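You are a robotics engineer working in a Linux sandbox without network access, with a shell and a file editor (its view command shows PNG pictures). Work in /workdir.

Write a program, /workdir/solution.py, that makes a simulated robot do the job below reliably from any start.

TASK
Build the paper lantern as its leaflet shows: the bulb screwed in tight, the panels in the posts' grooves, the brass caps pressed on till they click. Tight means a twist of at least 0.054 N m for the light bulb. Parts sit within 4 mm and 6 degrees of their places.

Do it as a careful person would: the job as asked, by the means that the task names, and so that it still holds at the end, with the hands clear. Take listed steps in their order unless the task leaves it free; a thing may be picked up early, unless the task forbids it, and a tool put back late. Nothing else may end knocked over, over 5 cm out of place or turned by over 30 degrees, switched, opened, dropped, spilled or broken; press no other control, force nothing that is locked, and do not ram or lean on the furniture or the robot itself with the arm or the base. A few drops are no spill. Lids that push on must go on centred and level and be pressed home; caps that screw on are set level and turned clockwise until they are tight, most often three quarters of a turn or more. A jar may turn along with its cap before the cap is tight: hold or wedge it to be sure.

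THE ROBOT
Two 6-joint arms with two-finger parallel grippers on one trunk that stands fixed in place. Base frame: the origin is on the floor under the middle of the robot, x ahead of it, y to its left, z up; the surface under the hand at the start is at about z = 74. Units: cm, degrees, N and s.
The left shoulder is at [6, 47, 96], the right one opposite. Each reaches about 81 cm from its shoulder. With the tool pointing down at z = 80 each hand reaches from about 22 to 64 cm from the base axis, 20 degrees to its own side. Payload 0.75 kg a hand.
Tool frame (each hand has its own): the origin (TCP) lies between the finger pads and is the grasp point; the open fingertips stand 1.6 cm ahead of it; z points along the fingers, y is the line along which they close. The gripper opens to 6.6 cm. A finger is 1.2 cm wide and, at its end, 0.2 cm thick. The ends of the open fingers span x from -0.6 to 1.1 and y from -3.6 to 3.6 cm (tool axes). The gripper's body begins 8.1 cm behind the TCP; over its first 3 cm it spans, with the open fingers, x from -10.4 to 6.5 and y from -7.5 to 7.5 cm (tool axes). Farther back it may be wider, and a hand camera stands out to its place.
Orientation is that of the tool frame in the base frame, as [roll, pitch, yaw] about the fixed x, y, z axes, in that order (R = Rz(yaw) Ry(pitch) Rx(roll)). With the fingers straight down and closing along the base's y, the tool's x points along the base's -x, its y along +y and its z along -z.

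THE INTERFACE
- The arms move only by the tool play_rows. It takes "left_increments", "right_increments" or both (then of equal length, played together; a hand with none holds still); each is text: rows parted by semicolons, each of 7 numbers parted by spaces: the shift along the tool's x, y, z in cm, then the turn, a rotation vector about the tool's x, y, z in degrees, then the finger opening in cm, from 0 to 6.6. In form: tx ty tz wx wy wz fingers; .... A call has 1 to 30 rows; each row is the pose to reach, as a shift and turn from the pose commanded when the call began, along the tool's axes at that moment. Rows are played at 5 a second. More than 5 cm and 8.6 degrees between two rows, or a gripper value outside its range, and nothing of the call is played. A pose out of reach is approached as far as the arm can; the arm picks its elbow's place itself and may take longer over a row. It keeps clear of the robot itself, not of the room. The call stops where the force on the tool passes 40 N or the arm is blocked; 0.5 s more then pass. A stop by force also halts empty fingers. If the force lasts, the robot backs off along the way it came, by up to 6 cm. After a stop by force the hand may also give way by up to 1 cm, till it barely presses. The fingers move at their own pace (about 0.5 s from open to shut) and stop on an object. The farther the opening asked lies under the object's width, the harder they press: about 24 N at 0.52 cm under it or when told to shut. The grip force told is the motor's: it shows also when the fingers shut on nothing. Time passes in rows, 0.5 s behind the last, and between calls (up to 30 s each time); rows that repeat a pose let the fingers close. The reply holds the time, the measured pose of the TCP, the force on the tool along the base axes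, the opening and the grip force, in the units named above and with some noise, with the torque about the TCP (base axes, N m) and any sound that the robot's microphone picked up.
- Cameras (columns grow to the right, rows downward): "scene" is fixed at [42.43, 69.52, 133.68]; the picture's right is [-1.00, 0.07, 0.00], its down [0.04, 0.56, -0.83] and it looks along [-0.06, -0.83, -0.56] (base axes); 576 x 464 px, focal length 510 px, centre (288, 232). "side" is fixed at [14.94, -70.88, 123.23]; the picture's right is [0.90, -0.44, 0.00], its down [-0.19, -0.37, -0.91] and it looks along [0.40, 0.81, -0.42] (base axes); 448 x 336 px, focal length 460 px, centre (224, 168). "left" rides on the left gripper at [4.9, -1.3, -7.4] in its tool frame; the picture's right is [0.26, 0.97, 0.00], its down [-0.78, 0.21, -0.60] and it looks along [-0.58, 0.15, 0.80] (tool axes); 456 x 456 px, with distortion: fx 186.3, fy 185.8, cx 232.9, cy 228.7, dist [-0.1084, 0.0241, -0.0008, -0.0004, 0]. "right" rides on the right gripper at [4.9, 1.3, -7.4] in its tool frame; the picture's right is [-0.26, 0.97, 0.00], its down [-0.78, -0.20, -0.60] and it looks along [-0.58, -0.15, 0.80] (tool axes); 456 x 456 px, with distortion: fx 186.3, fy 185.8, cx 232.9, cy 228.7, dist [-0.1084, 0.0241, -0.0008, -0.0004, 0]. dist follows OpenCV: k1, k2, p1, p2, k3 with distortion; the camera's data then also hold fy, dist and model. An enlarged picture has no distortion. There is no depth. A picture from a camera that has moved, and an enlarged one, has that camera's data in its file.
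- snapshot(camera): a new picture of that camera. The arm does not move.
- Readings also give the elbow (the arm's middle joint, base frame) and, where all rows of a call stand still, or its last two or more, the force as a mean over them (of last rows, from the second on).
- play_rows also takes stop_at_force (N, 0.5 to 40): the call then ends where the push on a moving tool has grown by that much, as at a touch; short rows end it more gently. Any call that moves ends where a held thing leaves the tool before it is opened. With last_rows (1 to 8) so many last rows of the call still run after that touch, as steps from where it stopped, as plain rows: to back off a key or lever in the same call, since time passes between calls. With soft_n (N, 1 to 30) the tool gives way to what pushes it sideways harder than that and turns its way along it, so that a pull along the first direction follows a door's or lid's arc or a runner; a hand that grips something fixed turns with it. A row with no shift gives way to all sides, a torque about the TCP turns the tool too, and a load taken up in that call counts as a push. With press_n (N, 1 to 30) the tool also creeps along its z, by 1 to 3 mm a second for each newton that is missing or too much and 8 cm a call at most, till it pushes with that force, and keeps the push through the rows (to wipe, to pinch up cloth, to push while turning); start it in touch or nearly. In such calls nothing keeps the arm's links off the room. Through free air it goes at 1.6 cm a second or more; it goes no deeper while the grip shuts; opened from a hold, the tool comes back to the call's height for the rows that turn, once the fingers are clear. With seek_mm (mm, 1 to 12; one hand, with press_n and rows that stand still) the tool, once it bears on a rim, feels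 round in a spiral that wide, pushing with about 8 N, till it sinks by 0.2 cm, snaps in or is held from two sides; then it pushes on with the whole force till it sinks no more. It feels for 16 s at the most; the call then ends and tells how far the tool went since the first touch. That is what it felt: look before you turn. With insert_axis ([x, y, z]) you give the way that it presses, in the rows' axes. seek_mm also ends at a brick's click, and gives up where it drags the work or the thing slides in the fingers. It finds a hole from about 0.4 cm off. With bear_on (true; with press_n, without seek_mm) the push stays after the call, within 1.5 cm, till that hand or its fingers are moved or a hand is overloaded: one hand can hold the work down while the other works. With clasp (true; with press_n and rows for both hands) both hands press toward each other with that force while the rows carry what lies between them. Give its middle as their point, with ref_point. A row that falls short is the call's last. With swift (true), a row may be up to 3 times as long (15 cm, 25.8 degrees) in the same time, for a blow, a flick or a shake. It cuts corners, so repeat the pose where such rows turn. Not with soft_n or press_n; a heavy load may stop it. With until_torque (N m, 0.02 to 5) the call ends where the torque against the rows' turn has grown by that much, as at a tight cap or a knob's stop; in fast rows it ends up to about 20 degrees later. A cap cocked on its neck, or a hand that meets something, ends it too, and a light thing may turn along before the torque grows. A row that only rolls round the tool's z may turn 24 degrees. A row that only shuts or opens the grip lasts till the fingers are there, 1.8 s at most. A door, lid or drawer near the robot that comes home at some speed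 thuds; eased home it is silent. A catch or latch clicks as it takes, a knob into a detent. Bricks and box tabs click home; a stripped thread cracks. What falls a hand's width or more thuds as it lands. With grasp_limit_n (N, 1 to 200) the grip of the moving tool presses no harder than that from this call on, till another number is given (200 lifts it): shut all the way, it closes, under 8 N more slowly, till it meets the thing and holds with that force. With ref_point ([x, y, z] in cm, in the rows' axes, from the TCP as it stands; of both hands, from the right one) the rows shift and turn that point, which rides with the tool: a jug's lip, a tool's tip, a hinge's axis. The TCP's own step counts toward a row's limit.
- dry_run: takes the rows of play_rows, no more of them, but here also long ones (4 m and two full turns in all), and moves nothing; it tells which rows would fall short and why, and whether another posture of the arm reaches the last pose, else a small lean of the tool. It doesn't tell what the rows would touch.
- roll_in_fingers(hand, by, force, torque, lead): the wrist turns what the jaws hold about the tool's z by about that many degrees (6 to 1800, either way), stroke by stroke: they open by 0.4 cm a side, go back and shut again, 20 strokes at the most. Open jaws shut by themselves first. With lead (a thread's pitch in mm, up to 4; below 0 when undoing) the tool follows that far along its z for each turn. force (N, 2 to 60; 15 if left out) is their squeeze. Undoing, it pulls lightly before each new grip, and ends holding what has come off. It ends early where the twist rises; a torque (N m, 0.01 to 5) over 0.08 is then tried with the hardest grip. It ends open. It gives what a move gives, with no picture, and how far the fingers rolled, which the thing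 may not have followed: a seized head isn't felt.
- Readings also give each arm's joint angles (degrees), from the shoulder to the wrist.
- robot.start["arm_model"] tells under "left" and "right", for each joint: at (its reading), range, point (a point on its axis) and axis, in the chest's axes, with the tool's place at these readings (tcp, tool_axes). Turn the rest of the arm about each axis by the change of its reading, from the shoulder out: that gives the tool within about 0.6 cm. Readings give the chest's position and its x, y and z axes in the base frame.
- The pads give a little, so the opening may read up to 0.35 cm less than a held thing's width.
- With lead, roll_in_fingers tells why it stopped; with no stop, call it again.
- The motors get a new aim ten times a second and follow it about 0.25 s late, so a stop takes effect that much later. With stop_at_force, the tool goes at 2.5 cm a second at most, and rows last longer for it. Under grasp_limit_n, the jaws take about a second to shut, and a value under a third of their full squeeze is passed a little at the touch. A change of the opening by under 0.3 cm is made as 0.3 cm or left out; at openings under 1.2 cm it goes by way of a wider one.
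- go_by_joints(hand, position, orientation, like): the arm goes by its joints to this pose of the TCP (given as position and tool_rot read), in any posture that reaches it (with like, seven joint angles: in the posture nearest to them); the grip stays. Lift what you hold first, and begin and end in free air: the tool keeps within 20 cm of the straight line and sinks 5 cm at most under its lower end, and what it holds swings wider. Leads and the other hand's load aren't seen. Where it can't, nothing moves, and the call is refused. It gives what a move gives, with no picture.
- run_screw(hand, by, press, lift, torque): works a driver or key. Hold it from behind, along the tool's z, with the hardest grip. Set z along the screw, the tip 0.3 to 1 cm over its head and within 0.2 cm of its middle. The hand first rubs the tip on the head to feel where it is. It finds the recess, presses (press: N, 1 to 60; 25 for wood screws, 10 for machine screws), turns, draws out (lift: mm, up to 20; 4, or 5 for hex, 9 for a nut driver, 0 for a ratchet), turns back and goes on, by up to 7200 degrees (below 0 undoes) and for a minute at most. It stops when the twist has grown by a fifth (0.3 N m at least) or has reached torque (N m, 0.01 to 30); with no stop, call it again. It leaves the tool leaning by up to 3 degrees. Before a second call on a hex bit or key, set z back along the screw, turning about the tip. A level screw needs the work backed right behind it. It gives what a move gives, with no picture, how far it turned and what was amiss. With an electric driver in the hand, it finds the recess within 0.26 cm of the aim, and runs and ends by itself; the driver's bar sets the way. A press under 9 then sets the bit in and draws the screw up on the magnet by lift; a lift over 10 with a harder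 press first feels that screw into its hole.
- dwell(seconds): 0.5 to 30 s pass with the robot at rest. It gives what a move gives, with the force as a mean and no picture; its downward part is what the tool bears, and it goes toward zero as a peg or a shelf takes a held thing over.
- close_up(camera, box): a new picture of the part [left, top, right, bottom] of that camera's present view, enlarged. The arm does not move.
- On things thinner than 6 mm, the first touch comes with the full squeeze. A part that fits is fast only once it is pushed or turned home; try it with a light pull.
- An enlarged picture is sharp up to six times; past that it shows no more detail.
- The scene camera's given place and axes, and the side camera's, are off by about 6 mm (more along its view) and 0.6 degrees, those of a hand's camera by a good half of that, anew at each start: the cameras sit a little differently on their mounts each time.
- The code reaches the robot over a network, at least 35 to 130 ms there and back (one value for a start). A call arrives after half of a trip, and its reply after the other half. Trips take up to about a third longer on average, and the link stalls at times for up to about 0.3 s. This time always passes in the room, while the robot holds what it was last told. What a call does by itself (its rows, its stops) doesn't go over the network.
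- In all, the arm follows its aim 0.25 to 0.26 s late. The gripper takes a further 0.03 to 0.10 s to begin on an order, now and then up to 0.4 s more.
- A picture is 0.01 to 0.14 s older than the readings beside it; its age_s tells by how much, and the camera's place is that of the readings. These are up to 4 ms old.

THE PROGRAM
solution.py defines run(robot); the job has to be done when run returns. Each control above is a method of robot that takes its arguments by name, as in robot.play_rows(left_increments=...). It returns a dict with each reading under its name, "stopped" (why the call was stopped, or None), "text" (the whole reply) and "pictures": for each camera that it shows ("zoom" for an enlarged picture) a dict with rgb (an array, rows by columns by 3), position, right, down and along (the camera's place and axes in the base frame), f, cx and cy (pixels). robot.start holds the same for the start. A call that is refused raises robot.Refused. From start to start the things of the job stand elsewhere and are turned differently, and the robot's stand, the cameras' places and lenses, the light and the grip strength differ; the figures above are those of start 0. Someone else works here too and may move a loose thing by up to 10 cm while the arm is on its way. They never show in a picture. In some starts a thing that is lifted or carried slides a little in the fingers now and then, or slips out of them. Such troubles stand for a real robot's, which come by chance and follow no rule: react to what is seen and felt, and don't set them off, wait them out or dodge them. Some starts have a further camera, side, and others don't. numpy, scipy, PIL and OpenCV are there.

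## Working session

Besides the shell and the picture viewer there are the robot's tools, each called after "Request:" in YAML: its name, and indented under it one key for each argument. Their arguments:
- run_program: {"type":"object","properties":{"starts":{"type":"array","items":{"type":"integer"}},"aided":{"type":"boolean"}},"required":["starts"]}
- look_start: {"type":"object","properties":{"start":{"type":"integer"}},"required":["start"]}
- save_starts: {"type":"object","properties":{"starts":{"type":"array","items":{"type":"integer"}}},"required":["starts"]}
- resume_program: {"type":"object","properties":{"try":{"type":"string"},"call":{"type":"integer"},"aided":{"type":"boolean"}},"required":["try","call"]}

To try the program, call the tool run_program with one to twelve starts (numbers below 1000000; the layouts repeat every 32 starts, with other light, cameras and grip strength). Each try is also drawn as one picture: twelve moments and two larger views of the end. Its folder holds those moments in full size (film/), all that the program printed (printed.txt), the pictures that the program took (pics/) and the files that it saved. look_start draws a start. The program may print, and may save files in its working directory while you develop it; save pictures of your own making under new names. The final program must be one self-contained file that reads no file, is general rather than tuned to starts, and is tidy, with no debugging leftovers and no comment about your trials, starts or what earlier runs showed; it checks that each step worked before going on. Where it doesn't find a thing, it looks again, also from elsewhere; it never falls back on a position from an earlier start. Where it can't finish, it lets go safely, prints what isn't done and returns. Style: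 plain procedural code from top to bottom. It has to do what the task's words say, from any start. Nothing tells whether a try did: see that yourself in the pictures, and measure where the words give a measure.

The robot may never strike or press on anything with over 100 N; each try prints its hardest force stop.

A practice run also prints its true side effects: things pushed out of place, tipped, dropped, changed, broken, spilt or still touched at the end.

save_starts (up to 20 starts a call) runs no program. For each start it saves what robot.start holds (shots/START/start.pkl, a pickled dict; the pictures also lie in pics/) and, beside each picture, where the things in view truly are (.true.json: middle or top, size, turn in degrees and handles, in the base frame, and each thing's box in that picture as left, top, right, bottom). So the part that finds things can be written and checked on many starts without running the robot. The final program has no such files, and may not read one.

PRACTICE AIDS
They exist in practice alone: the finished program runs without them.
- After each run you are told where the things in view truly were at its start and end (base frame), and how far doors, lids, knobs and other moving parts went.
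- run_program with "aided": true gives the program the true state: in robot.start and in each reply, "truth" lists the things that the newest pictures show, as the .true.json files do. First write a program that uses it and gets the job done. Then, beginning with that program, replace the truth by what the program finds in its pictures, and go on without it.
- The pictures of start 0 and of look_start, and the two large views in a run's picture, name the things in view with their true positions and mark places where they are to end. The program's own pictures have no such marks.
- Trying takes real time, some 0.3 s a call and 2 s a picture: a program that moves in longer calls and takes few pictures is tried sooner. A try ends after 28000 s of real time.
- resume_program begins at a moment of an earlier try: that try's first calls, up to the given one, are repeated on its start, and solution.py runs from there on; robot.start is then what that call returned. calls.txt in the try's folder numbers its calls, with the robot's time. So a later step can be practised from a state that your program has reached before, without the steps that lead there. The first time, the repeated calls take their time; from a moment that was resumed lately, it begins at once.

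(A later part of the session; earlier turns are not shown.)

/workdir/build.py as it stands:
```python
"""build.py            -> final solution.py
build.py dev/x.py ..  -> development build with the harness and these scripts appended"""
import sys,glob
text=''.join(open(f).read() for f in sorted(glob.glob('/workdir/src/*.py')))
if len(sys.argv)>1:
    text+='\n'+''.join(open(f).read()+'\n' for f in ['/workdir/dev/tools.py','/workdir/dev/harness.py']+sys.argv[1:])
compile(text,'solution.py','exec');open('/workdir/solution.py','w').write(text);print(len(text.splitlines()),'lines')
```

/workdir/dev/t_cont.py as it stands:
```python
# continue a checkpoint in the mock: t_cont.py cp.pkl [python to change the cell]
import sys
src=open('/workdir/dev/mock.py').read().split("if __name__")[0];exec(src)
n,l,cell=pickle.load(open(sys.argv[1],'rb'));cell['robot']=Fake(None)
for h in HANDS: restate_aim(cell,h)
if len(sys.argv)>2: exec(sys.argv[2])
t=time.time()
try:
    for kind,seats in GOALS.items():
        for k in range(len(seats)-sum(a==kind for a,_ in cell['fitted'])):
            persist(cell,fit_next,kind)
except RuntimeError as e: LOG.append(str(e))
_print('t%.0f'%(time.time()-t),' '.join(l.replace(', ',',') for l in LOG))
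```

```bash
cd /workdir && sed -i "s/^for h in HANDS: restate_aim(cell,h)/for h in HANDS:\n    cell['arms'][h]['read']=joints(cell,h);cell['angles'][h+' offsets']=cell['angles'][h+' slack']=np.zeros(6);restate_aim(cell,h)/" dev/t_cont.py; python3 dev/t_cont.py runs/034_start69/cp_0411.pkl & python3 dev/t_cont.py runs/034_start69/cp_0411.pkl "cell['poses']['frame']=flat_pose(49.4,-7.3,-30*DEG)"; wait; python3 build.py dev/s_full.py; cp -r src /tmp/src_035; (nohup ./mockall 0 1 2 3 4 5 6 7 8 9 10 11 12 13 14 15 > /tmp/mock35.txt 2>&1 &)
```

```text
t47 R:cap 1(-30,-27)>[62,-14](-30,0) R:cap 3(-10,-176)>[42,-18](-10,-120) R:frame(10,-30)>[32,-2](10,120) L:frame(20,-60)>(20,-82) R:cap 1(30,30)>(30,53) R:cap 3(30,-105)>(-60,83) L:cap 2(-20,-175)>(70,-67) L:cap 4(-20,-44)>(70,-112)
t56 R:cap 1(20,93)>[31,-17](20,-150) R:cap 3(20,-161)>[40,-20](20,-60) R:frame(10,2)>[32,-2](10,120) L:frame(20,-60)>(20,-82) R:cap 1(-30,-75)>(-30,23) R:cap 3(-30,-60)>(60,83) L:cap 2(-20,-175)>(70,-67) L:cap 4(-20,-44)>(70,-112)
3086 lines
```

Request:
run_program:
  starts: [33,69,67,68,71,73,74,75,76,77,78,79]

```text
start 33: the program ran to its end; ended at 1051 s after 620 calls; force stops 3, the hardest at 59 N; side effects: none; picture: runs/035_start33/film.png
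truly, at the start (base frame, cm): lantern base middle [54.1, -18.1, 76.4], turned -177.0 degrees; lantern post middle [35.5, 3.3, 82.8], turned -90.0 degrees; lantern post middle [35.5, -1.9, 82.8], turned 90.0 degrees; lantern post middle [35.5, -7.1, 82.8], turned 0.0 degrees; lantern post middle [35.5, -12.3, 82.8], turned -90.0 degrees; paper panel middle [47.3, 0.0, 81.1], turned -90.0 degrees; paper panel middle [51.7, 0.0, 81.1], turned -90.0 degrees; paper panel middle [55.3, 0.0, 81.1], turned -90.0 degrees; paper panel middle [59.7, 0.0, 81.1], turned -90.0 degrees; lantern top frame middle [55.1, -36.9, 76.3], turned -112.0 degrees; light bulb middle [31.8, -36.8, 75.5], turned 71.0 degrees; brass post cap middle [43.0, -27.9, 74.8], turned -53.0 degrees; brass post cap middle [41.8, 6.1, 74.8], turned 105.0 degrees; brass post cap middle [38.3, -30.0, 74.8], turned -10.0 degrees; brass post cap middle [37.3, -18.5, 74.8], turned -93.0 degrees; orange cassette case middle [44.8, 65.2, 79.8], turned -90.0 degrees
truly, at the end (base frame, cm): lantern base middle [45.0, -13.6, 76.4], turned 180.0 degrees; lantern post middle [39.6, -19.0, 83.6], turned -1.0 degrees; lantern post middle [50.4, -19.1, 83.6], turned 89.0 degrees; lantern post middle [39.6, -8.2, 83.6], turned -90.0 degrees; lantern post middle [50.5, -8.3, 83.6], turned 179.0 degrees; paper panel middle [39.6, -13.6, 83.5], turned -90.0 degrees; paper panel middle [45.1, -8.3, 83.5], turned 180.0 degrees; paper panel middle [44.9, -19.0, 83.5], turned 180.0 degrees; paper panel middle [50.4, -13.6, 83.5], turned -90.0 degrees; lantern top frame middle [45.0, -13.6, 92.6], turned 180.0 degrees; light bulb middle [45.0, -13.6, 80.7], turned -121.0 degrees; brass post cap middle [50.5, -8.3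, 92.7], turned 172.0 degrees; brass post cap middle [39.5, -8.1, 92.7], turned 134.0 degrees; brass post cap middle [39.6, -19.0, 92.7], turned -60.0 degrees; brass post cap middle [50.4, -19.1, 92.7], turned 2.0 degrees; carousel column middle [33.5, 43.0, 77.6], turned 90.0 degrees
Trouble: cap 2 is not where it was.
The lantern is built.

start 69: the program ran to its end; ended at 824 s after 439 calls; force stops 0; side effects: none; picture: runs/035_start69/film.png
truly, at the start (base frame, cm): lantern base middle [47.5, 8.6, 76.4], turned 99.0 degrees; lantern post middle [35.5, 28.3, 82.8], turned -90.0 degrees; lantern post middle [35.5, 23.1, 82.8], turned 90.0 degrees; lantern post middle [35.5, 17.9, 82.8], turned 0.0 degrees; lantern post middle [35.5, 12.7, 82.8], turned -90.0 degrees; paper panel middle [47.3, 25.0, 81.1], turned -90.0 degrees; paper panel middle [51.7, 25.0, 81.1], turned -90.0 degrees; paper panel middle [55.3, 25.0, 81.1], turned -90.0 degrees; paper panel middle [59.7, 25.0, 81.1], turned -90.0 degrees; lantern top frame middle [50.4, -13.2, 76.3], turned -177.0 degrees; light bulb middle [61.4, -4.5, 75.5], turned -105.0 degrees; brass post cap middle [67.2, 8.1, 74.8], turned 142.0 degrees; brass post cap middle [33.9, -4.3, 74.8], turned 4.0 degrees; brass post cap middle [29.9, 25.1, 74.8], turned 36.0 degrees; brass post cap middle [43.3, 20.2, 74.8], turned 136.0 degrees; yellow valve middle [36.6, -24.3, 78.2], turned -90.0 degrees
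truly, at the end (base frame, cm): lantern base middle [47.3, 8.8, 76.4], turned 99.0 degrees; lantern post middle [42.7, 2.6, 83.6], turned 9.0 degrees; lantern post middle [51.8, 14.9, 83.6], turned -172.0 degrees; lantern post middle [41.1, 13.3, 83.6], turned -81.0 degrees; lantern post middle [53.4, 4.2, 83.6], turned 99.0 degrees; paper panel middle [47.3, 25.0, 81.1], turned -90.0 degrees; paper panel middle [46.5, 14.1, 83.5], turned -172.0 degrees; paper panel middle [53.8, 17.1, 81.9], turned -80.0 degrees; paper panel middle [42.0, 7.9, 83.5], turned -82.0 degrees; lantern top frame middle [50.4, -13.2, 76.3], turned -177.0 degrees; light bulb middle [47.3, 8.8, 80.7], turned -103.0 degrees; brass post cap middle [30.7, -12.3, 75.3], turned 87.0 degrees; brass post cap middle [33.9, -4.3, 74.8], turned 4.0 degrees; brass post cap middle [29.9, 25.1, 74.8], turned 36.0 degrees; brass post cap middle [43.3, 20.2, 74.8], turned 136.0 degrees; tube shield middle [36.6, -29.8, 78.3], turned 90.0 degrees
Trouble: panel 3 is no longer in the hand.
Trouble: panel 3 is not found.
Trouble: panel 3 is not found.
Trouble: panel 3 is not found.
Trouble: panel 3 is not found.
Trouble: panel 3 is not found.
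Trouble: panel 3 is not found.
Stopped: a step has failed again and again.
Not done: panel, frame, cap.

start 67: the program ran to its end; ended at 1167 s after 650 calls; force stops 0; side effects: none; picture: runs/035_start67/film.png
truly, at the start (base frame, cm): lantern base middle [53.0, -2.2, 76.4], turned 19.0 degrees; lantern post middle [30.5, 18.3, 82.8], turned -90.0 degrees; lantern post middle [30.5, 13.1, 82.8], turned 90.0 degrees; lantern post middle [30.5, 7.9, 82.8], turned 0.0 degrees; lantern post middle [30.5, 2.7, 82.8], turned -90.0 degrees; paper panel middle [42.3, 15.0, 81.1], turned -90.0 degrees; paper panel middle [46.7, 15.0, 81.1], turned -90.0 degrees; paper panel middle [50.3, 15.0, 81.1], turned -90.0 degrees; paper panel middle [54.7, 15.0, 81.1], turned -90.0 degrees; lantern top frame middle [53.3, -20.4, 76.3], turned -96.0 degrees; light bulb middle [39.3, 2.0, 75.5], turned 54.0 degrees; brass post cap middle [41.7, -17.3, 74.8], turned 153.0 degrees; brass post cap middle [36.2, -12.8, 74.8], turned -29.0 degrees; brass post cap middle [40.9, -9.5, 74.8], turned 121.0 degrees; brass post cap middle [39.1, -27.0, 74.8], turned 0.0 degrees; white valve middle [37.2, -34.3, 78.2], turned -90.0 degrees
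truly, at the end (base frame, cm): lantern base middle [40.8, 1.6, 76.4], turned 0.0 degrees; lantern post middle [35.4, -3.9, 83.6], turned 0.0 degrees; lantern post middle [46.2, 7.0, 83.6], turned -180.0 degrees; lantern post middle [46.2, -3.8, 83.6], turned 90.0 degrees; lantern post middle [35.4, 6.9, 83.6], turned -90.0 degrees; paper panel middle [46.2, 1.7, 83.5], turned -89.0 degrees; paper panel middle [40.7, 7.0, 83.5], turned 1.0 degrees; paper panel middle [35.4, 1.5, 83.5], turned -89.0 degrees; paper panel middle [40.8, -3.8, 83.5], turned 1.0 degrees; lantern top frame middle [40.8, 1.5, 92.6], turned -89.0 degrees; light bulb middle [40.8, 1.6, 80.7], turned -52.0 degrees; brass post cap middle [46.2, -3.8, 92.7], turned -90.0 degrees; brass post cap middle [35.4, 6.9, 92.7], turned -90.0 degrees; brass post cap middle [46.2, 7.1, 92.7], turned 106.0 degrees; brass post cap middle [35.4, -3.9, 92.7], turned -75.0 degrees; yellow valve middle [31.6, -34.3, 78.2], turned -90.0 degrees
The lantern is built.

start 68: the program ran to its end; ended at 1172 s after 627 calls; force stops 0; side effects: none; picture: runs/035_start68/film.png
truly, at the start (base frame, cm): lantern base middle [47.7, 3.8, 76.4], turned -102.0 degrees; lantern post middle [35.5, 23.3, 82.8], turned -90.0 degrees; lantern post middle [35.5, 18.1, 82.8], turned 90.0 degrees; lantern post middle [35.5, 12.9, 82.8], turned 0.0 degrees; lantern post middle [35.5, 7.7, 82.8], turned -90.0 degrees; paper panel middle [47.3, 20.0, 81.1], turned -90.0 degrees; paper panel middle [51.7, 20.0, 81.1], turned -90.0 degrees; paper panel middle [55.3, 20.0, 81.1], turned -90.0 degrees; paper panel middle [59.7, 20.0, 81.1], turned -90.0 degrees; lantern top frame middle [48.7,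 -15.7, 76.3], turned -4.0 degrees; light bulb middle [60.3, 6.6, 75.5], turned -100.0 degrees; brass post cap middle [42.1, 23.9, 74.8], turned 54.0 degrees; brass post cap middle [32.2, -0.8, 74.8], turned 5.0 degrees; brass post cap middle [30.7, 3.2, 74.8], turned 84.0 degrees; brass post cap middle [34.1, -11.6, 74.8], turned 112.0 degrees; yellow valve middle [36.6, -29.3, 78.2], turned -90.0 degrees
truly, at the end (base frame, cm): lantern base middle [47.1, 6.5, 76.4], turned -91.0 degrees; lantern post middle [52.6, 11.8, 83.6], turned 179.0 degrees; lantern post middle [52.4, 1.0, 83.6], turned 89.0 degrees; lantern post middle [41.8, 12.0, 83.6], turned -90.0 degrees; lantern post middle [41.6, 1.2, 83.6], turned -1.0 degrees; paper panel middle [41.7, 6.5, 83.5], turned -91.0 degrees; paper panel middle [47.2, 11.9, 83.5], turned -1.0 degrees; paper panel middle [52.5, 6.3, 83.5], turned -91.0 degrees; paper panel middle [47.1, 1.1, 83.5], turned -1.0 degrees; lantern top frame middle [47.1, 6.5, 92.6], turned 89.0 degrees; light bulb middle [47.1, 6.5, 80.7], turned -78.0 degrees; brass post cap middle [41.8, 12.0, 92.7], turned 121.0 degrees; brass post cap middle [41.6, 1.2, 92.7], turned 149.0 degrees; brass post cap middle [52.6, 11.8, 92.7], turned 60.0 degrees; brass post cap middle [52.4, 1.0, 92.7], turned -89.0 degrees; tube shield middle [36.6, -34.8, 78.3], turned 90.0 degrees
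Trouble: frame is no longer in the hand.
Trouble: cap 3 is not where it was.
The lantern is built.

start 71: the program ran to its end; ended at 1281 s after 704 calls; force stops 0; side effects: none; picture: runs/035_start71/film.png
truly, at the start (base frame, cm): lantern base middle [53.5, -0.7, 76.4], turned -102.0 degrees; lantern post middle [30.5, 18.3, 82.8], turned -90.0 degrees; lantern post middle [30.5, 13.1, 82.8], turned 90.0 degrees; lantern post middle [30.5, 7.9, 82.8], turned 0.0 degrees; lantern post middle [30.5, 2.7, 82.8], turned -90.0 degrees; paper panel middle [42.3, 15.0, 81.1], turned -90.0 degrees; paper panel middle [46.7, 15.0, 81.1], turned -90.0 degrees; paper panel middle [50.3, 15.0, 81.1], turned -90.0 degrees; paper panel middle [54.7, 15.0, 81.1], turned -90.0 degrees; lantern top frame middle [53.0, -18.8, 76.3], turned 165.0 degrees; light bulb middle [38.1, -6.9, 75.5], turned -29.0 degrees; brass post cap middle [26.0, -10.4, 74.8], turned -139.0 degrees; brass post cap middle [39.4, -21.5, 74.8], turned -105.0 degrees; brass post cap middle [54.7, -31.2, 74.8], turned 137.0 degrees; brass post cap middle [36.8, -27.0, 74.8], turned -16.0 degrees; yellow valve middle [31.6, -34.2, 78.2], turned -90.0 degrees
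truly, at the end (base frame, cm): lantern base middle [40.0, 2.1, 76.4], turned -91.0 degrees; lantern post middle [34.7, 7.6, 83.6], turned -92.0 degrees; lantern post middle [45.3, -3.4, 83.6], turned 88.0 degrees; lantern post middle [45.5, 7.3, 83.6], turned 178.0 degrees; lantern post middle [34.5, -3.1, 83.6], turned -1.0 degrees; paper panel middle [45.4, 1.9, 83.5], turned -91.0 degrees; paper panel middle [40.1, 7.5, 83.5], turned 179.0 degrees; paper panel middle [39.9, -3.3, 83.5], turned -1.0 degrees; paper panel middle [34.6, 2.2, 83.5], turned -91.0 degrees; lantern top frame middle [39.9, 2.1, 92.6], turned -91.0 degrees; light bulb middle [40.0, 2.1, 80.7], turned -81.0 degrees; brass post cap middle [34.5, -3.1, 92.7], turned 162.0 degrees; brass post cap middle [45.3, -3.4, 92.7], turned -62.0 degrees; brass post cap middle [45.5, 7.3, 92.7], turned -88.0 degrees; brass post cap middle [34.7, 7.6, 92.7], turned -136.0 degrees; yellow valve middle [31.6, -34.2, 78.2], turned -90.0 degrees
The lantern is built.

start 73: the program ran to its end; ended at 1437 s after 871 calls; force stops 2, the hardest at 48 N; side effects: none; picture: runs/035_start73/film.png
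truly, at the start (base frame, cm): lantern base middle [56.0, -16.3, 76.4], turned -125.0 degrees; lantern post middle [35.5, 3.3, 82.8], turned -90.0 degrees; lantern post middle [35.5, -1.9, 82.8], turned 90.0 degrees; lantern post middle [35.5, -7.1, 82.8], turned 0.0 degrees; lantern post middle [35.5, -12.3, 82.8], turned -90.0 degrees; paper panel middle [47.3, 0.0, 81.1], turned -90.0 degrees; paper panel middle [51.7, 0.0, 81.1], turned -90.0 degrees; paper panel middle [55.3, 0.0, 81.1], turned -90.0 degrees; paper panel middle [59.7, 0.0, 81.1], turned -90.0 degrees; lantern top frame middle [52.6, -35.4, 76.3], turned -96.0 degrees; light bulb middle [38.5, -26.8, 75.5], turned -121.0 degrees; brass post cap middle [41.8, -11.8, 74.8], turned -69.0 degrees; brass post cap middle [42.4, 5.2, 74.8], turned -109.0 degrees; brass post cap middle [34.2, 11.9, 74.8], turned 117.0 degrees; brass post cap middle [42.2, -1.0, 74.8], turned 20.0 degrees; yellow valve middle [36.6, -49.3, 78.2], turned -90.0 degrees
truly, at the end (base frame, cm): lantern base middle [33.5, -27.4, 76.4], turned -100.0 degrees; lantern post middle [29.1, -21.1, 83.6], turned -100.0 degrees; lantern post middle [37.8, -33.6, 83.6], turned 80.0 degrees; lantern post middle [27.2, -31.8, 83.6], turned -10.0 degrees; lantern post middle [39.7, -23.0, 83.6], turned 170.0 degrees; paper panel middle [28.1, -26.3, 83.5], turned 80.0 degrees; paper panel middle [34.4, -22.0, 83.5], turned -10.0 degrees; paper panel middle [38.8, -28.2, 83.5], turned -100.0 degrees; paper panel middle [32.6, -32.7, 83.5], turned 170.0 degrees; lantern top frame middle [33.4, -27.4, 92.6], turned -10.0 degrees; light bulb middle [33.5, -27.4, 80.7], turned -60.0 degrees; brass post cap middle [30.2, -31.1, 77.6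], turned -119.0 degrees; brass post cap middle [37.8, -33.6, 92.7], turned -68.0 degrees; brass post cap middle [34.2, 11.9, 74.8], turned 117.0 degrees; brass post cap middle [42.2, -1.0, 74.8], turned 20.0 degrees
Trouble: cap 3 is not where it was.
Trouble: cap 3 is not where it was.
Trouble: cap 3 is not where it was.
Trouble: cap 3 is not found.
Trouble: cap 3 is not where it was.
Trouble: cap 3 is not found.
Trouble: cap 1 is not where it was.
Stopped: a step has failed again and again.
Not done: cap.

start 74: the program ran to its end; ended at 1253 s after 648 calls; force stops 0; side effects: none; picture: runs/035_start74/film.png
truly, at the start (base frame, cm): lantern base middle [47.3, 0.6, 76.4], turned -175.0 degrees; lantern post middle [30.5, 18.3, 82.8], turned -90.0 degrees; lantern post middle [30.5, 13.1, 82.8], turned 90.0 degrees; lantern post middle [30.5, 7.9, 82.8], turned 0.0 degrees; lantern post middle [30.5, 2.7, 82.8], turned -90.0 degrees; paper panel middle [42.3, 15.0, 81.1], turned -90.0 degrees; paper panel middle [46.7, 15.0, 81.1], turned -90.0 degrees; paper panel middle [50.3, 15.0, 81.1], turned -90.0 degrees; paper panel middle [54.7, 15.0, 81.1], turned -90.0 degrees; lantern top frame middle [47.6, -21.9, 76.3], turned -19.0 degrees; light bulb middle [31.4, -8.0, 75.5], turned -84.0 degrees; brass post cap middle [30.0, 26.5, 74.8], turned -31.0 degrees; brass post cap middle [35.3, 5.5, 74.8], turned -87.0 degrees; brass post cap middle [37.6, -10.4, 74.8], turned 99.0 degrees; brass post cap middle [53.8, -10.2, 74.8], turned -179.0 degrees; white valve middle [37.2, -34.3, 78.2], turned -90.0 degrees
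truly, at the end (base frame, cm): lantern base middle [29.8, -10.8, 76.4], turned 178.0 degrees; lantern post middle [24.6, -5.3, 83.6], turned -92.0 degrees; lantern post middle [24.3, -16.1, 83.6], turned -2.0 degrees; lantern post middle [35.1, -16.4, 83.6], turned 88.0 degrees; lantern post middle [35.4, -5.6, 83.6], turned 179.0 degrees; paper panel middle [29.7, -16.2, 83.5], turned 178.0 degrees; paper panel middle [24.4, -10.7, 83.5], turned -91.0 degrees; paper panel middle [29.9, -5.4, 83.5], turned -2.0 degrees; paper panel middle [35.3, -11.0, 83.5], turned -92.0 degrees; lantern top frame middle [29.8, -10.8, 92.6], turned 178.0 degrees; light bulb middle [29.8, -10.8, 80.7], turned -101.0 degrees; brass post cap middle [24.6, -5.3, 92.7], turned 148.0 degrees; brass post cap middle [35.4, -5.6, 92.7], turned 179.0 degrees; brass post cap middle [24.3, -16.1, 92.7], turned 151.0 degrees; brass post cap middle [35.1, -16.4, 92.7], turned -46.0 degrees; yellow valve middle [31.6, -34.3, 78.2], turned -90.0 degrees
Trouble: cap 1 is not where it was.
The lantern is built.

start 75: the program ran to its end; ended at 1142 s after 632 calls; force stops 1, the hardest at 42 N; side effects: none; picture: runs/035_start75/film.png
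truly, at the start (base frame, cm): lantern base middle [52.7, 3.0, 76.4], turned 27.0 degrees; lantern post middle [35.5, 23.3, 82.8], turned -90.0 degrees; lantern post middle [35.5, 18.1, 82.8], turned 90.0 degrees; lantern post middle [35.5, 12.9, 82.8], turned 0.0 degrees; lantern post middle [35.5, 7.7, 82.8], turned -90.0 degrees; paper panel middle [47.3, 20.0, 81.1], turned -90.0 degrees; paper panel middle [51.7, 20.0, 81.1], turned -90.0 degrees; paper panel middle [55.3, 20.0, 81.1], turned -90.0 degrees; paper panel middle [59.7, 20.0, 81.1], turned -90.0 degrees; lantern top frame middle [58.6, -17.8, 76.3], turned -104.0 degrees; light bulb middle [31.4, -21.2, 75.5], turned -94.0 degrees; brass post cap middle [43.3, -9.9, 74.8], turned -25.0 degrees; brass post cap middle [34.1, -9.7, 74.8], turned -156.0 degrees; brass post cap middle [40.7, 1.0, 74.8], turned -93.0 degrees; brass post cap middle [44.3, -21.7, 74.8], turned -77.0 degrees; carousel column middle [33.5, 63.0, 77.6], turned 90.0 degrees
truly, at the end (base frame, cm): lantern base middle [45.2, 6.7, 76.4], turned 1.0 degrees; lantern post middle [39.7, 12.0, 83.6], turned -89.0 degrees; lantern post middle [50.7, 1.4, 83.6], turned 91.0 degrees; lantern post middle [50.5, 12.3, 83.6], turned -179.0 degrees; lantern post middle [39.9, 1.2, 83.6], turned 1.0 degrees; paper panel middle [45.3, 1.3, 83.5], turned 1.0 degrees; paper panel middle [39.8, 6.6, 83.5], turned -89.0 degrees; paper panel middle [45.0, 12.1, 83.5], turned 2.0 degrees; paper panel middle [50.6, 6.9, 83.5], turned -89.0 degrees; lantern top frame middle [45.2, 6.7, 92.6], turned -89.0 degrees; light bulb middle [45.2, 6.7, 80.7], turned -73.0 degrees; brass post cap middle [39.7, 12.0, 92.7], turned -157.0 degrees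; brass post cap middle [50.5, 12.3, 92.7], turned 81.0 degrees; brass post cap middle [39.9, 1.2, 92.7], turned -152.0 degrees; brass post cap middle [50.6, 1.5, 92.7], turned -71.0 degrees; tube shield middle [36.6, -34.7, 78.3], turned 90.0 degrees
The lantern is built.

start 76: the program ran to its end; ended at 1192 s after 649 calls; force stops 0; side effects: none; picture: runs/035_start76/film.png
truly, at the start (base frame, cm): lantern base middle [51.8, -2.5, 76.4], turned 150.0 degrees; lantern post middle [30.5, 18.3, 82.8], turned -90.0 degrees; lantern post middle [30.5, 13.1, 82.8], turned 90.0 degrees; lantern post middle [30.5, 7.9, 82.8], turned 0.0 degrees; lantern post middle [30.5, 2.7, 82.8], turned -90.0 degrees; paper panel middle [42.3, 15.0, 81.1], turned -90.0 degrees; paper panel middle [46.7, 15.0, 81.1], turned -90.0 degrees; paper panel middle [50.3, 15.0, 81.1], turned -90.0 degrees; paper panel middle [54.7, 15.0, 81.1], turned -90.0 degrees; lantern top frame middle [54.6, -23.7, 76.3], turned -98.0 degrees; light bulb middle [36.7, -28.2, 75.5], turned -79.0 degrees; brass post cap middle [36.0, 8.3, 74.8], turned 7.0 degrees; brass post cap middle [32.1, -17.7, 74.8], turned 87.0 degrees; brass post cap middle [36.4, -0.3, 74.8], turned -51.0 degrees; brass post cap middle [35.2, -9.4, 74.8], turned 171.0 degrees; white valve middle [37.2, -34.3, 78.2], turned -90.0 degrees
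truly, at the end (base frame, cm): lantern base middle [41.6, -3.0, 76.4], turned 177.0 degrees; lantern post middle [35.8, -8.1, 83.6], turned -3.0 degrees; lantern post middle [47.3, 2.1, 83.6], turned 177.0 degrees; lantern post middle [46.6, -8.7, 83.6], turned 87.0 degrees; lantern post middle [36.5, 2.7, 83.6], turned -93.0 degrees; paper panel middle [41.2, -8.4, 83.5], turned 177.0 degrees; paper panel middle [36.1, -2.7, 83.5], turned -93.0 degrees; paper panel middle [47.0, -3.4, 83.5], turned -94.0 degrees; paper panel middle [41.8, 2.4, 83.5], turned -3.0 degrees; lantern top frame middle [41.6, -3.0, 92.6], turned 86.0 degrees; light bulb middle [41.6, -3.0, 80.7], turned -107.0 degrees; brass post cap middle [47.4, 2.1, 92.7], turned 74.0 degrees; brass post cap middle [46.6, -8.7, 92.7], turned -81.0 degrees; brass post cap middle [35.8, -8.2, 92.7], turned -51.0 degrees; brass post cap middle [36.5, 2.7, 92.7], turned -169.0 degrees; yellow valve middle [31.6, -34.3, 78.2], turned -90.0 degrees
The lantern is built.

start 77: the program ran to its end; ended at 1183 s after 646 calls; force stops 0; side effects: none; picture: runs/035_start77/film.png
truly, at the start (base frame, cm): lantern base middle [50.0, -0.4, 76.4], turned 179.0 degrees; lantern post middle [35.5, 23.3, 82.8], turned -90.0 degrees; lantern post middle [35.5, 18.1, 82.8], turned 90.0 degrees; lantern post middle [35.5, 12.9, 82.8], turned 0.0 degrees; lantern post middle [35.5, 7.7, 82.8], turned -90.0 degrees; paper panel middle [47.3, 20.0, 81.1], turned -90.0 degrees; paper panel middle [51.7, 20.0, 81.1], turned -90.0 degrees; paper panel middle [55.3, 20.0, 81.1], turned -90.0 degrees; paper panel middle [59.7, 20.0, 81.1], turned -90.0 degrees; lantern top frame middle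 [53.1, -17.3, 76.3], turned 9.0 degrees; light bulb middle [29.3, -25.6, 75.5], turned -150.0 degrees; brass post cap middle [30.6, 0.2, 74.8], turned 121.0 degrees; brass post cap middle [37.6, 1.0, 74.8], turned 24.0 degrees; brass post cap middle [28.3, 15.4, 74.8], turned 30.0 degrees; brass post cap middle [62.3, -5.6, 74.8], turned 78.0 degrees; yellow valve middle [36.6, -29.3, 78.2], turned -90.0 degrees
truly, at the end (base frame, cm): lantern base middle [44.8, 7.1, 76.4], turned 179.0 degrees; lantern post middle [39.5, 12.6, 83.6], turned -91.0 degrees; lantern post middle [50.1, 1.6, 83.6], turned 89.0 degrees; lantern post middle [50.3, 12.5, 83.6], turned 179.0 degrees; lantern post middle [39.3, 1.8, 83.6], turned -1.0 degrees; paper panel middle [44.8, 12.5, 83.5], turned 179.0 degrees; paper panel middle [39.4, 7.2, 83.5], turned -91.0 degrees; paper panel middle [50.2, 7.0, 83.5], turned -91.0 degrees; paper panel middle [44.8, 1.7, 83.5], turned 0.0 degrees; lantern top frame middle [44.7, 7.1, 92.6], turned 89.0 degrees; light bulb middle [44.8, 7.1, 80.7], turned -80.0 degrees; brass post cap middle [50.3, 12.5, 92.7], turned 73.0 degrees; brass post cap middle [50.1, 1.6, 92.7], turned -94.0 degrees; brass post cap middle [39.5, 12.6, 92.7], turned -41.0 degrees; brass post cap middle [39.3, 1.8, 92.7], turned -138.0 degrees; tube shield middle [36.6, -34.8, 78.3], turned 90.0 degrees
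Trouble: cap 3 is not where it was.
The lantern is built.

start 78: the program ran to its end; ended at 1199 s after 650 calls; force stops 0; side effects: none; picture: runs/035_start78/film.png
truly, at the start (base frame, cm): lantern base middle [48.0, -2.2, 76.4], turned -92.0 degrees; lantern post middle [30.5, 18.3, 82.8], turned -90.0 degrees; lantern post middle [30.5, 13.1, 82.8], turned 90.0 degrees; lantern post middle [30.5, 7.9, 82.8], turned 0.0 degrees; lantern post middle [30.5, 2.7, 82.8], turned -90.0 degrees; paper panel middle [42.3, 15.0, 81.1], turned -90.0 degrees; paper panel middle [46.7, 15.0, 81.1], turned -90.0 degrees; paper panel middle [50.3, 15.0, 81.1], turned -90.0 degrees; paper panel middle [54.7, 15.0, 81.1], turned -90.0 degrees; lantern top frame middle [52.6, -21.3, 76.3], turned -173.0 degrees; light bulb middle [39.5, -24.4, 75.5], turned -67.0 degrees; brass post cap middle [27.9, 32.7, 74.8], turned 4.0 degrees; brass post cap middle [30.9, -5.8, 74.8], turned 115.0 degrees; brass post cap middle [60.6, 0.8, 74.8], turned 99.0 degrees; brass post cap middle [31.2, -17.9, 74.8], turned -138.0 degrees; white valve middle [37.2, -34.3, 78.2], turned -90.0 degrees
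truly, at the end (base frame, cm): lantern base middle [39.6, -3.1, 76.4], turned -108.0 degrees; lantern post middle [36.2, 3.8, 83.6], turned -108.0 degrees; lantern post middle [43.1, -9.9, 83.6], turned 72.0 degrees; lantern post middle [46.4, 0.4, 83.6], turned 162.0 degrees; lantern post middle [32.9, -6.5, 83.6], turned -19.0 degrees; paper panel middle [34.5, -1.3, 83.5], turned -108.0 degrees; paper panel middle [41.3, 2.0, 83.5], turned -18.0 degrees; paper panel middle [37.9, -8.2, 83.5], turned -18.0 degrees; paper panel middle [44.7, -4.8, 83.5], turned -108.0 degrees; lantern top frame middle [39.6, -3.1, 92.6], turned -108.0 degrees; light bulb middle [39.6, -3.1, 80.7], turned -62.0 degrees; brass post cap middle [36.2, 3.8, 92.7], turned 89.0 degrees; brass post cap middle [46.4, 0.4, 92.7], turned -107.0 degrees; brass post cap middle [32.9, -6.5, 92.7], turned 84.0 degrees; brass post cap middle [43.1, -9.9, 92.7], turned -94.0 degrees; yellow valve middle [31.6, -34.3, 78.2], turned -90.0 degrees
The lantern is built.

start 79: the program ran to its end; ended at 1369 s after 765 calls; force stops 0; side effects: none; picture: runs/035_start79/film.png
truly, at the start (base frame, cm): lantern base middle [40.8, 0.3, 76.4], turned 174.0 degrees; lantern post middle [30.5, 23.3, 82.8], turned -90.0 degrees; lantern post middle [30.5, 18.1, 82.8], turned 90.0 degrees; lantern post middle [30.5, 12.9, 82.8], turned 0.0 degrees; lantern post middle [30.5, 7.7, 82.8], turned -90.0 degrees; paper panel middle [42.3, 20.0, 81.1], turned -90.0 degrees; paper panel middle [46.7, 20.0, 81.1], turned -90.0 degrees; paper panel middle [50.3, 20.0, 81.1], turned -90.0 degrees; paper panel middle [54.7, 20.0, 81.1], turned -90.0 degrees; lantern top frame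 middle [51.2, -18.0, 76.3], turned -166.0 degrees; light bulb middle [58.9, 4.7, 75.5], turned -24.0 degrees; brass post cap middle [25.6, -2.0, 74.8], turned 65.0 degrees; brass post cap middle [38.4, -12.2, 74.8], turned 103.0 degrees; brass post cap middle [60.3, -4.4, 74.8], turned 159.0 degrees; brass post cap middle [27.2, -9.4, 74.8], turned -122.0 degrees; yellow valve middle [31.6, -29.3, 78.2], turned -90.0 degrees
truly, at the end (base frame, cm): lantern base middle [40.6, 6.6, 76.4], turned 178.0 degrees; lantern post middle [35.0, 1.4, 83.6], turned -2.0 degrees; lantern post middle [35.4, 12.2, 83.6], turned -92.0 degrees; lantern post middle [46.2, 11.8, 83.6], turned 178.0 degrees; lantern post middle [45.8, 1.0, 83.6], turned 88.0 degrees; paper panel middle [40.3, 1.2, 83.5], turned -2.0 degrees; paper panel middle [40.8, 12.0, 83.5], turned 178.0 degrees; paper panel middle [35.2, 6.9, 83.5], turned -92.0 degrees; paper panel middle [46.0, 6.4, 83.5], turned -92.0 degrees; lantern top frame middle [40.6, 6.7, 92.6], turned -92.0 degrees; light bulb middle [40.6, 6.6, 80.7], turned -103.0 degrees; brass post cap middle [46.2, 11.9, 92.7], turned 97.0 degrees; brass post cap middle [45.8, 1.0, 92.7], turned -82.0 degrees; brass post cap middle [34.9, 1.4, 92.7], turned -51.0 degrees; brass post cap middle [35.4, 12.2, 92.7], turned -98.0 degrees; tube shield middle [31.6, -34.8, 78.3], turned 90.0 degrees
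Trouble: the bulb does not go into its socket.
Trouble: cap 2 is not at its seat.
The lantern is built.
```

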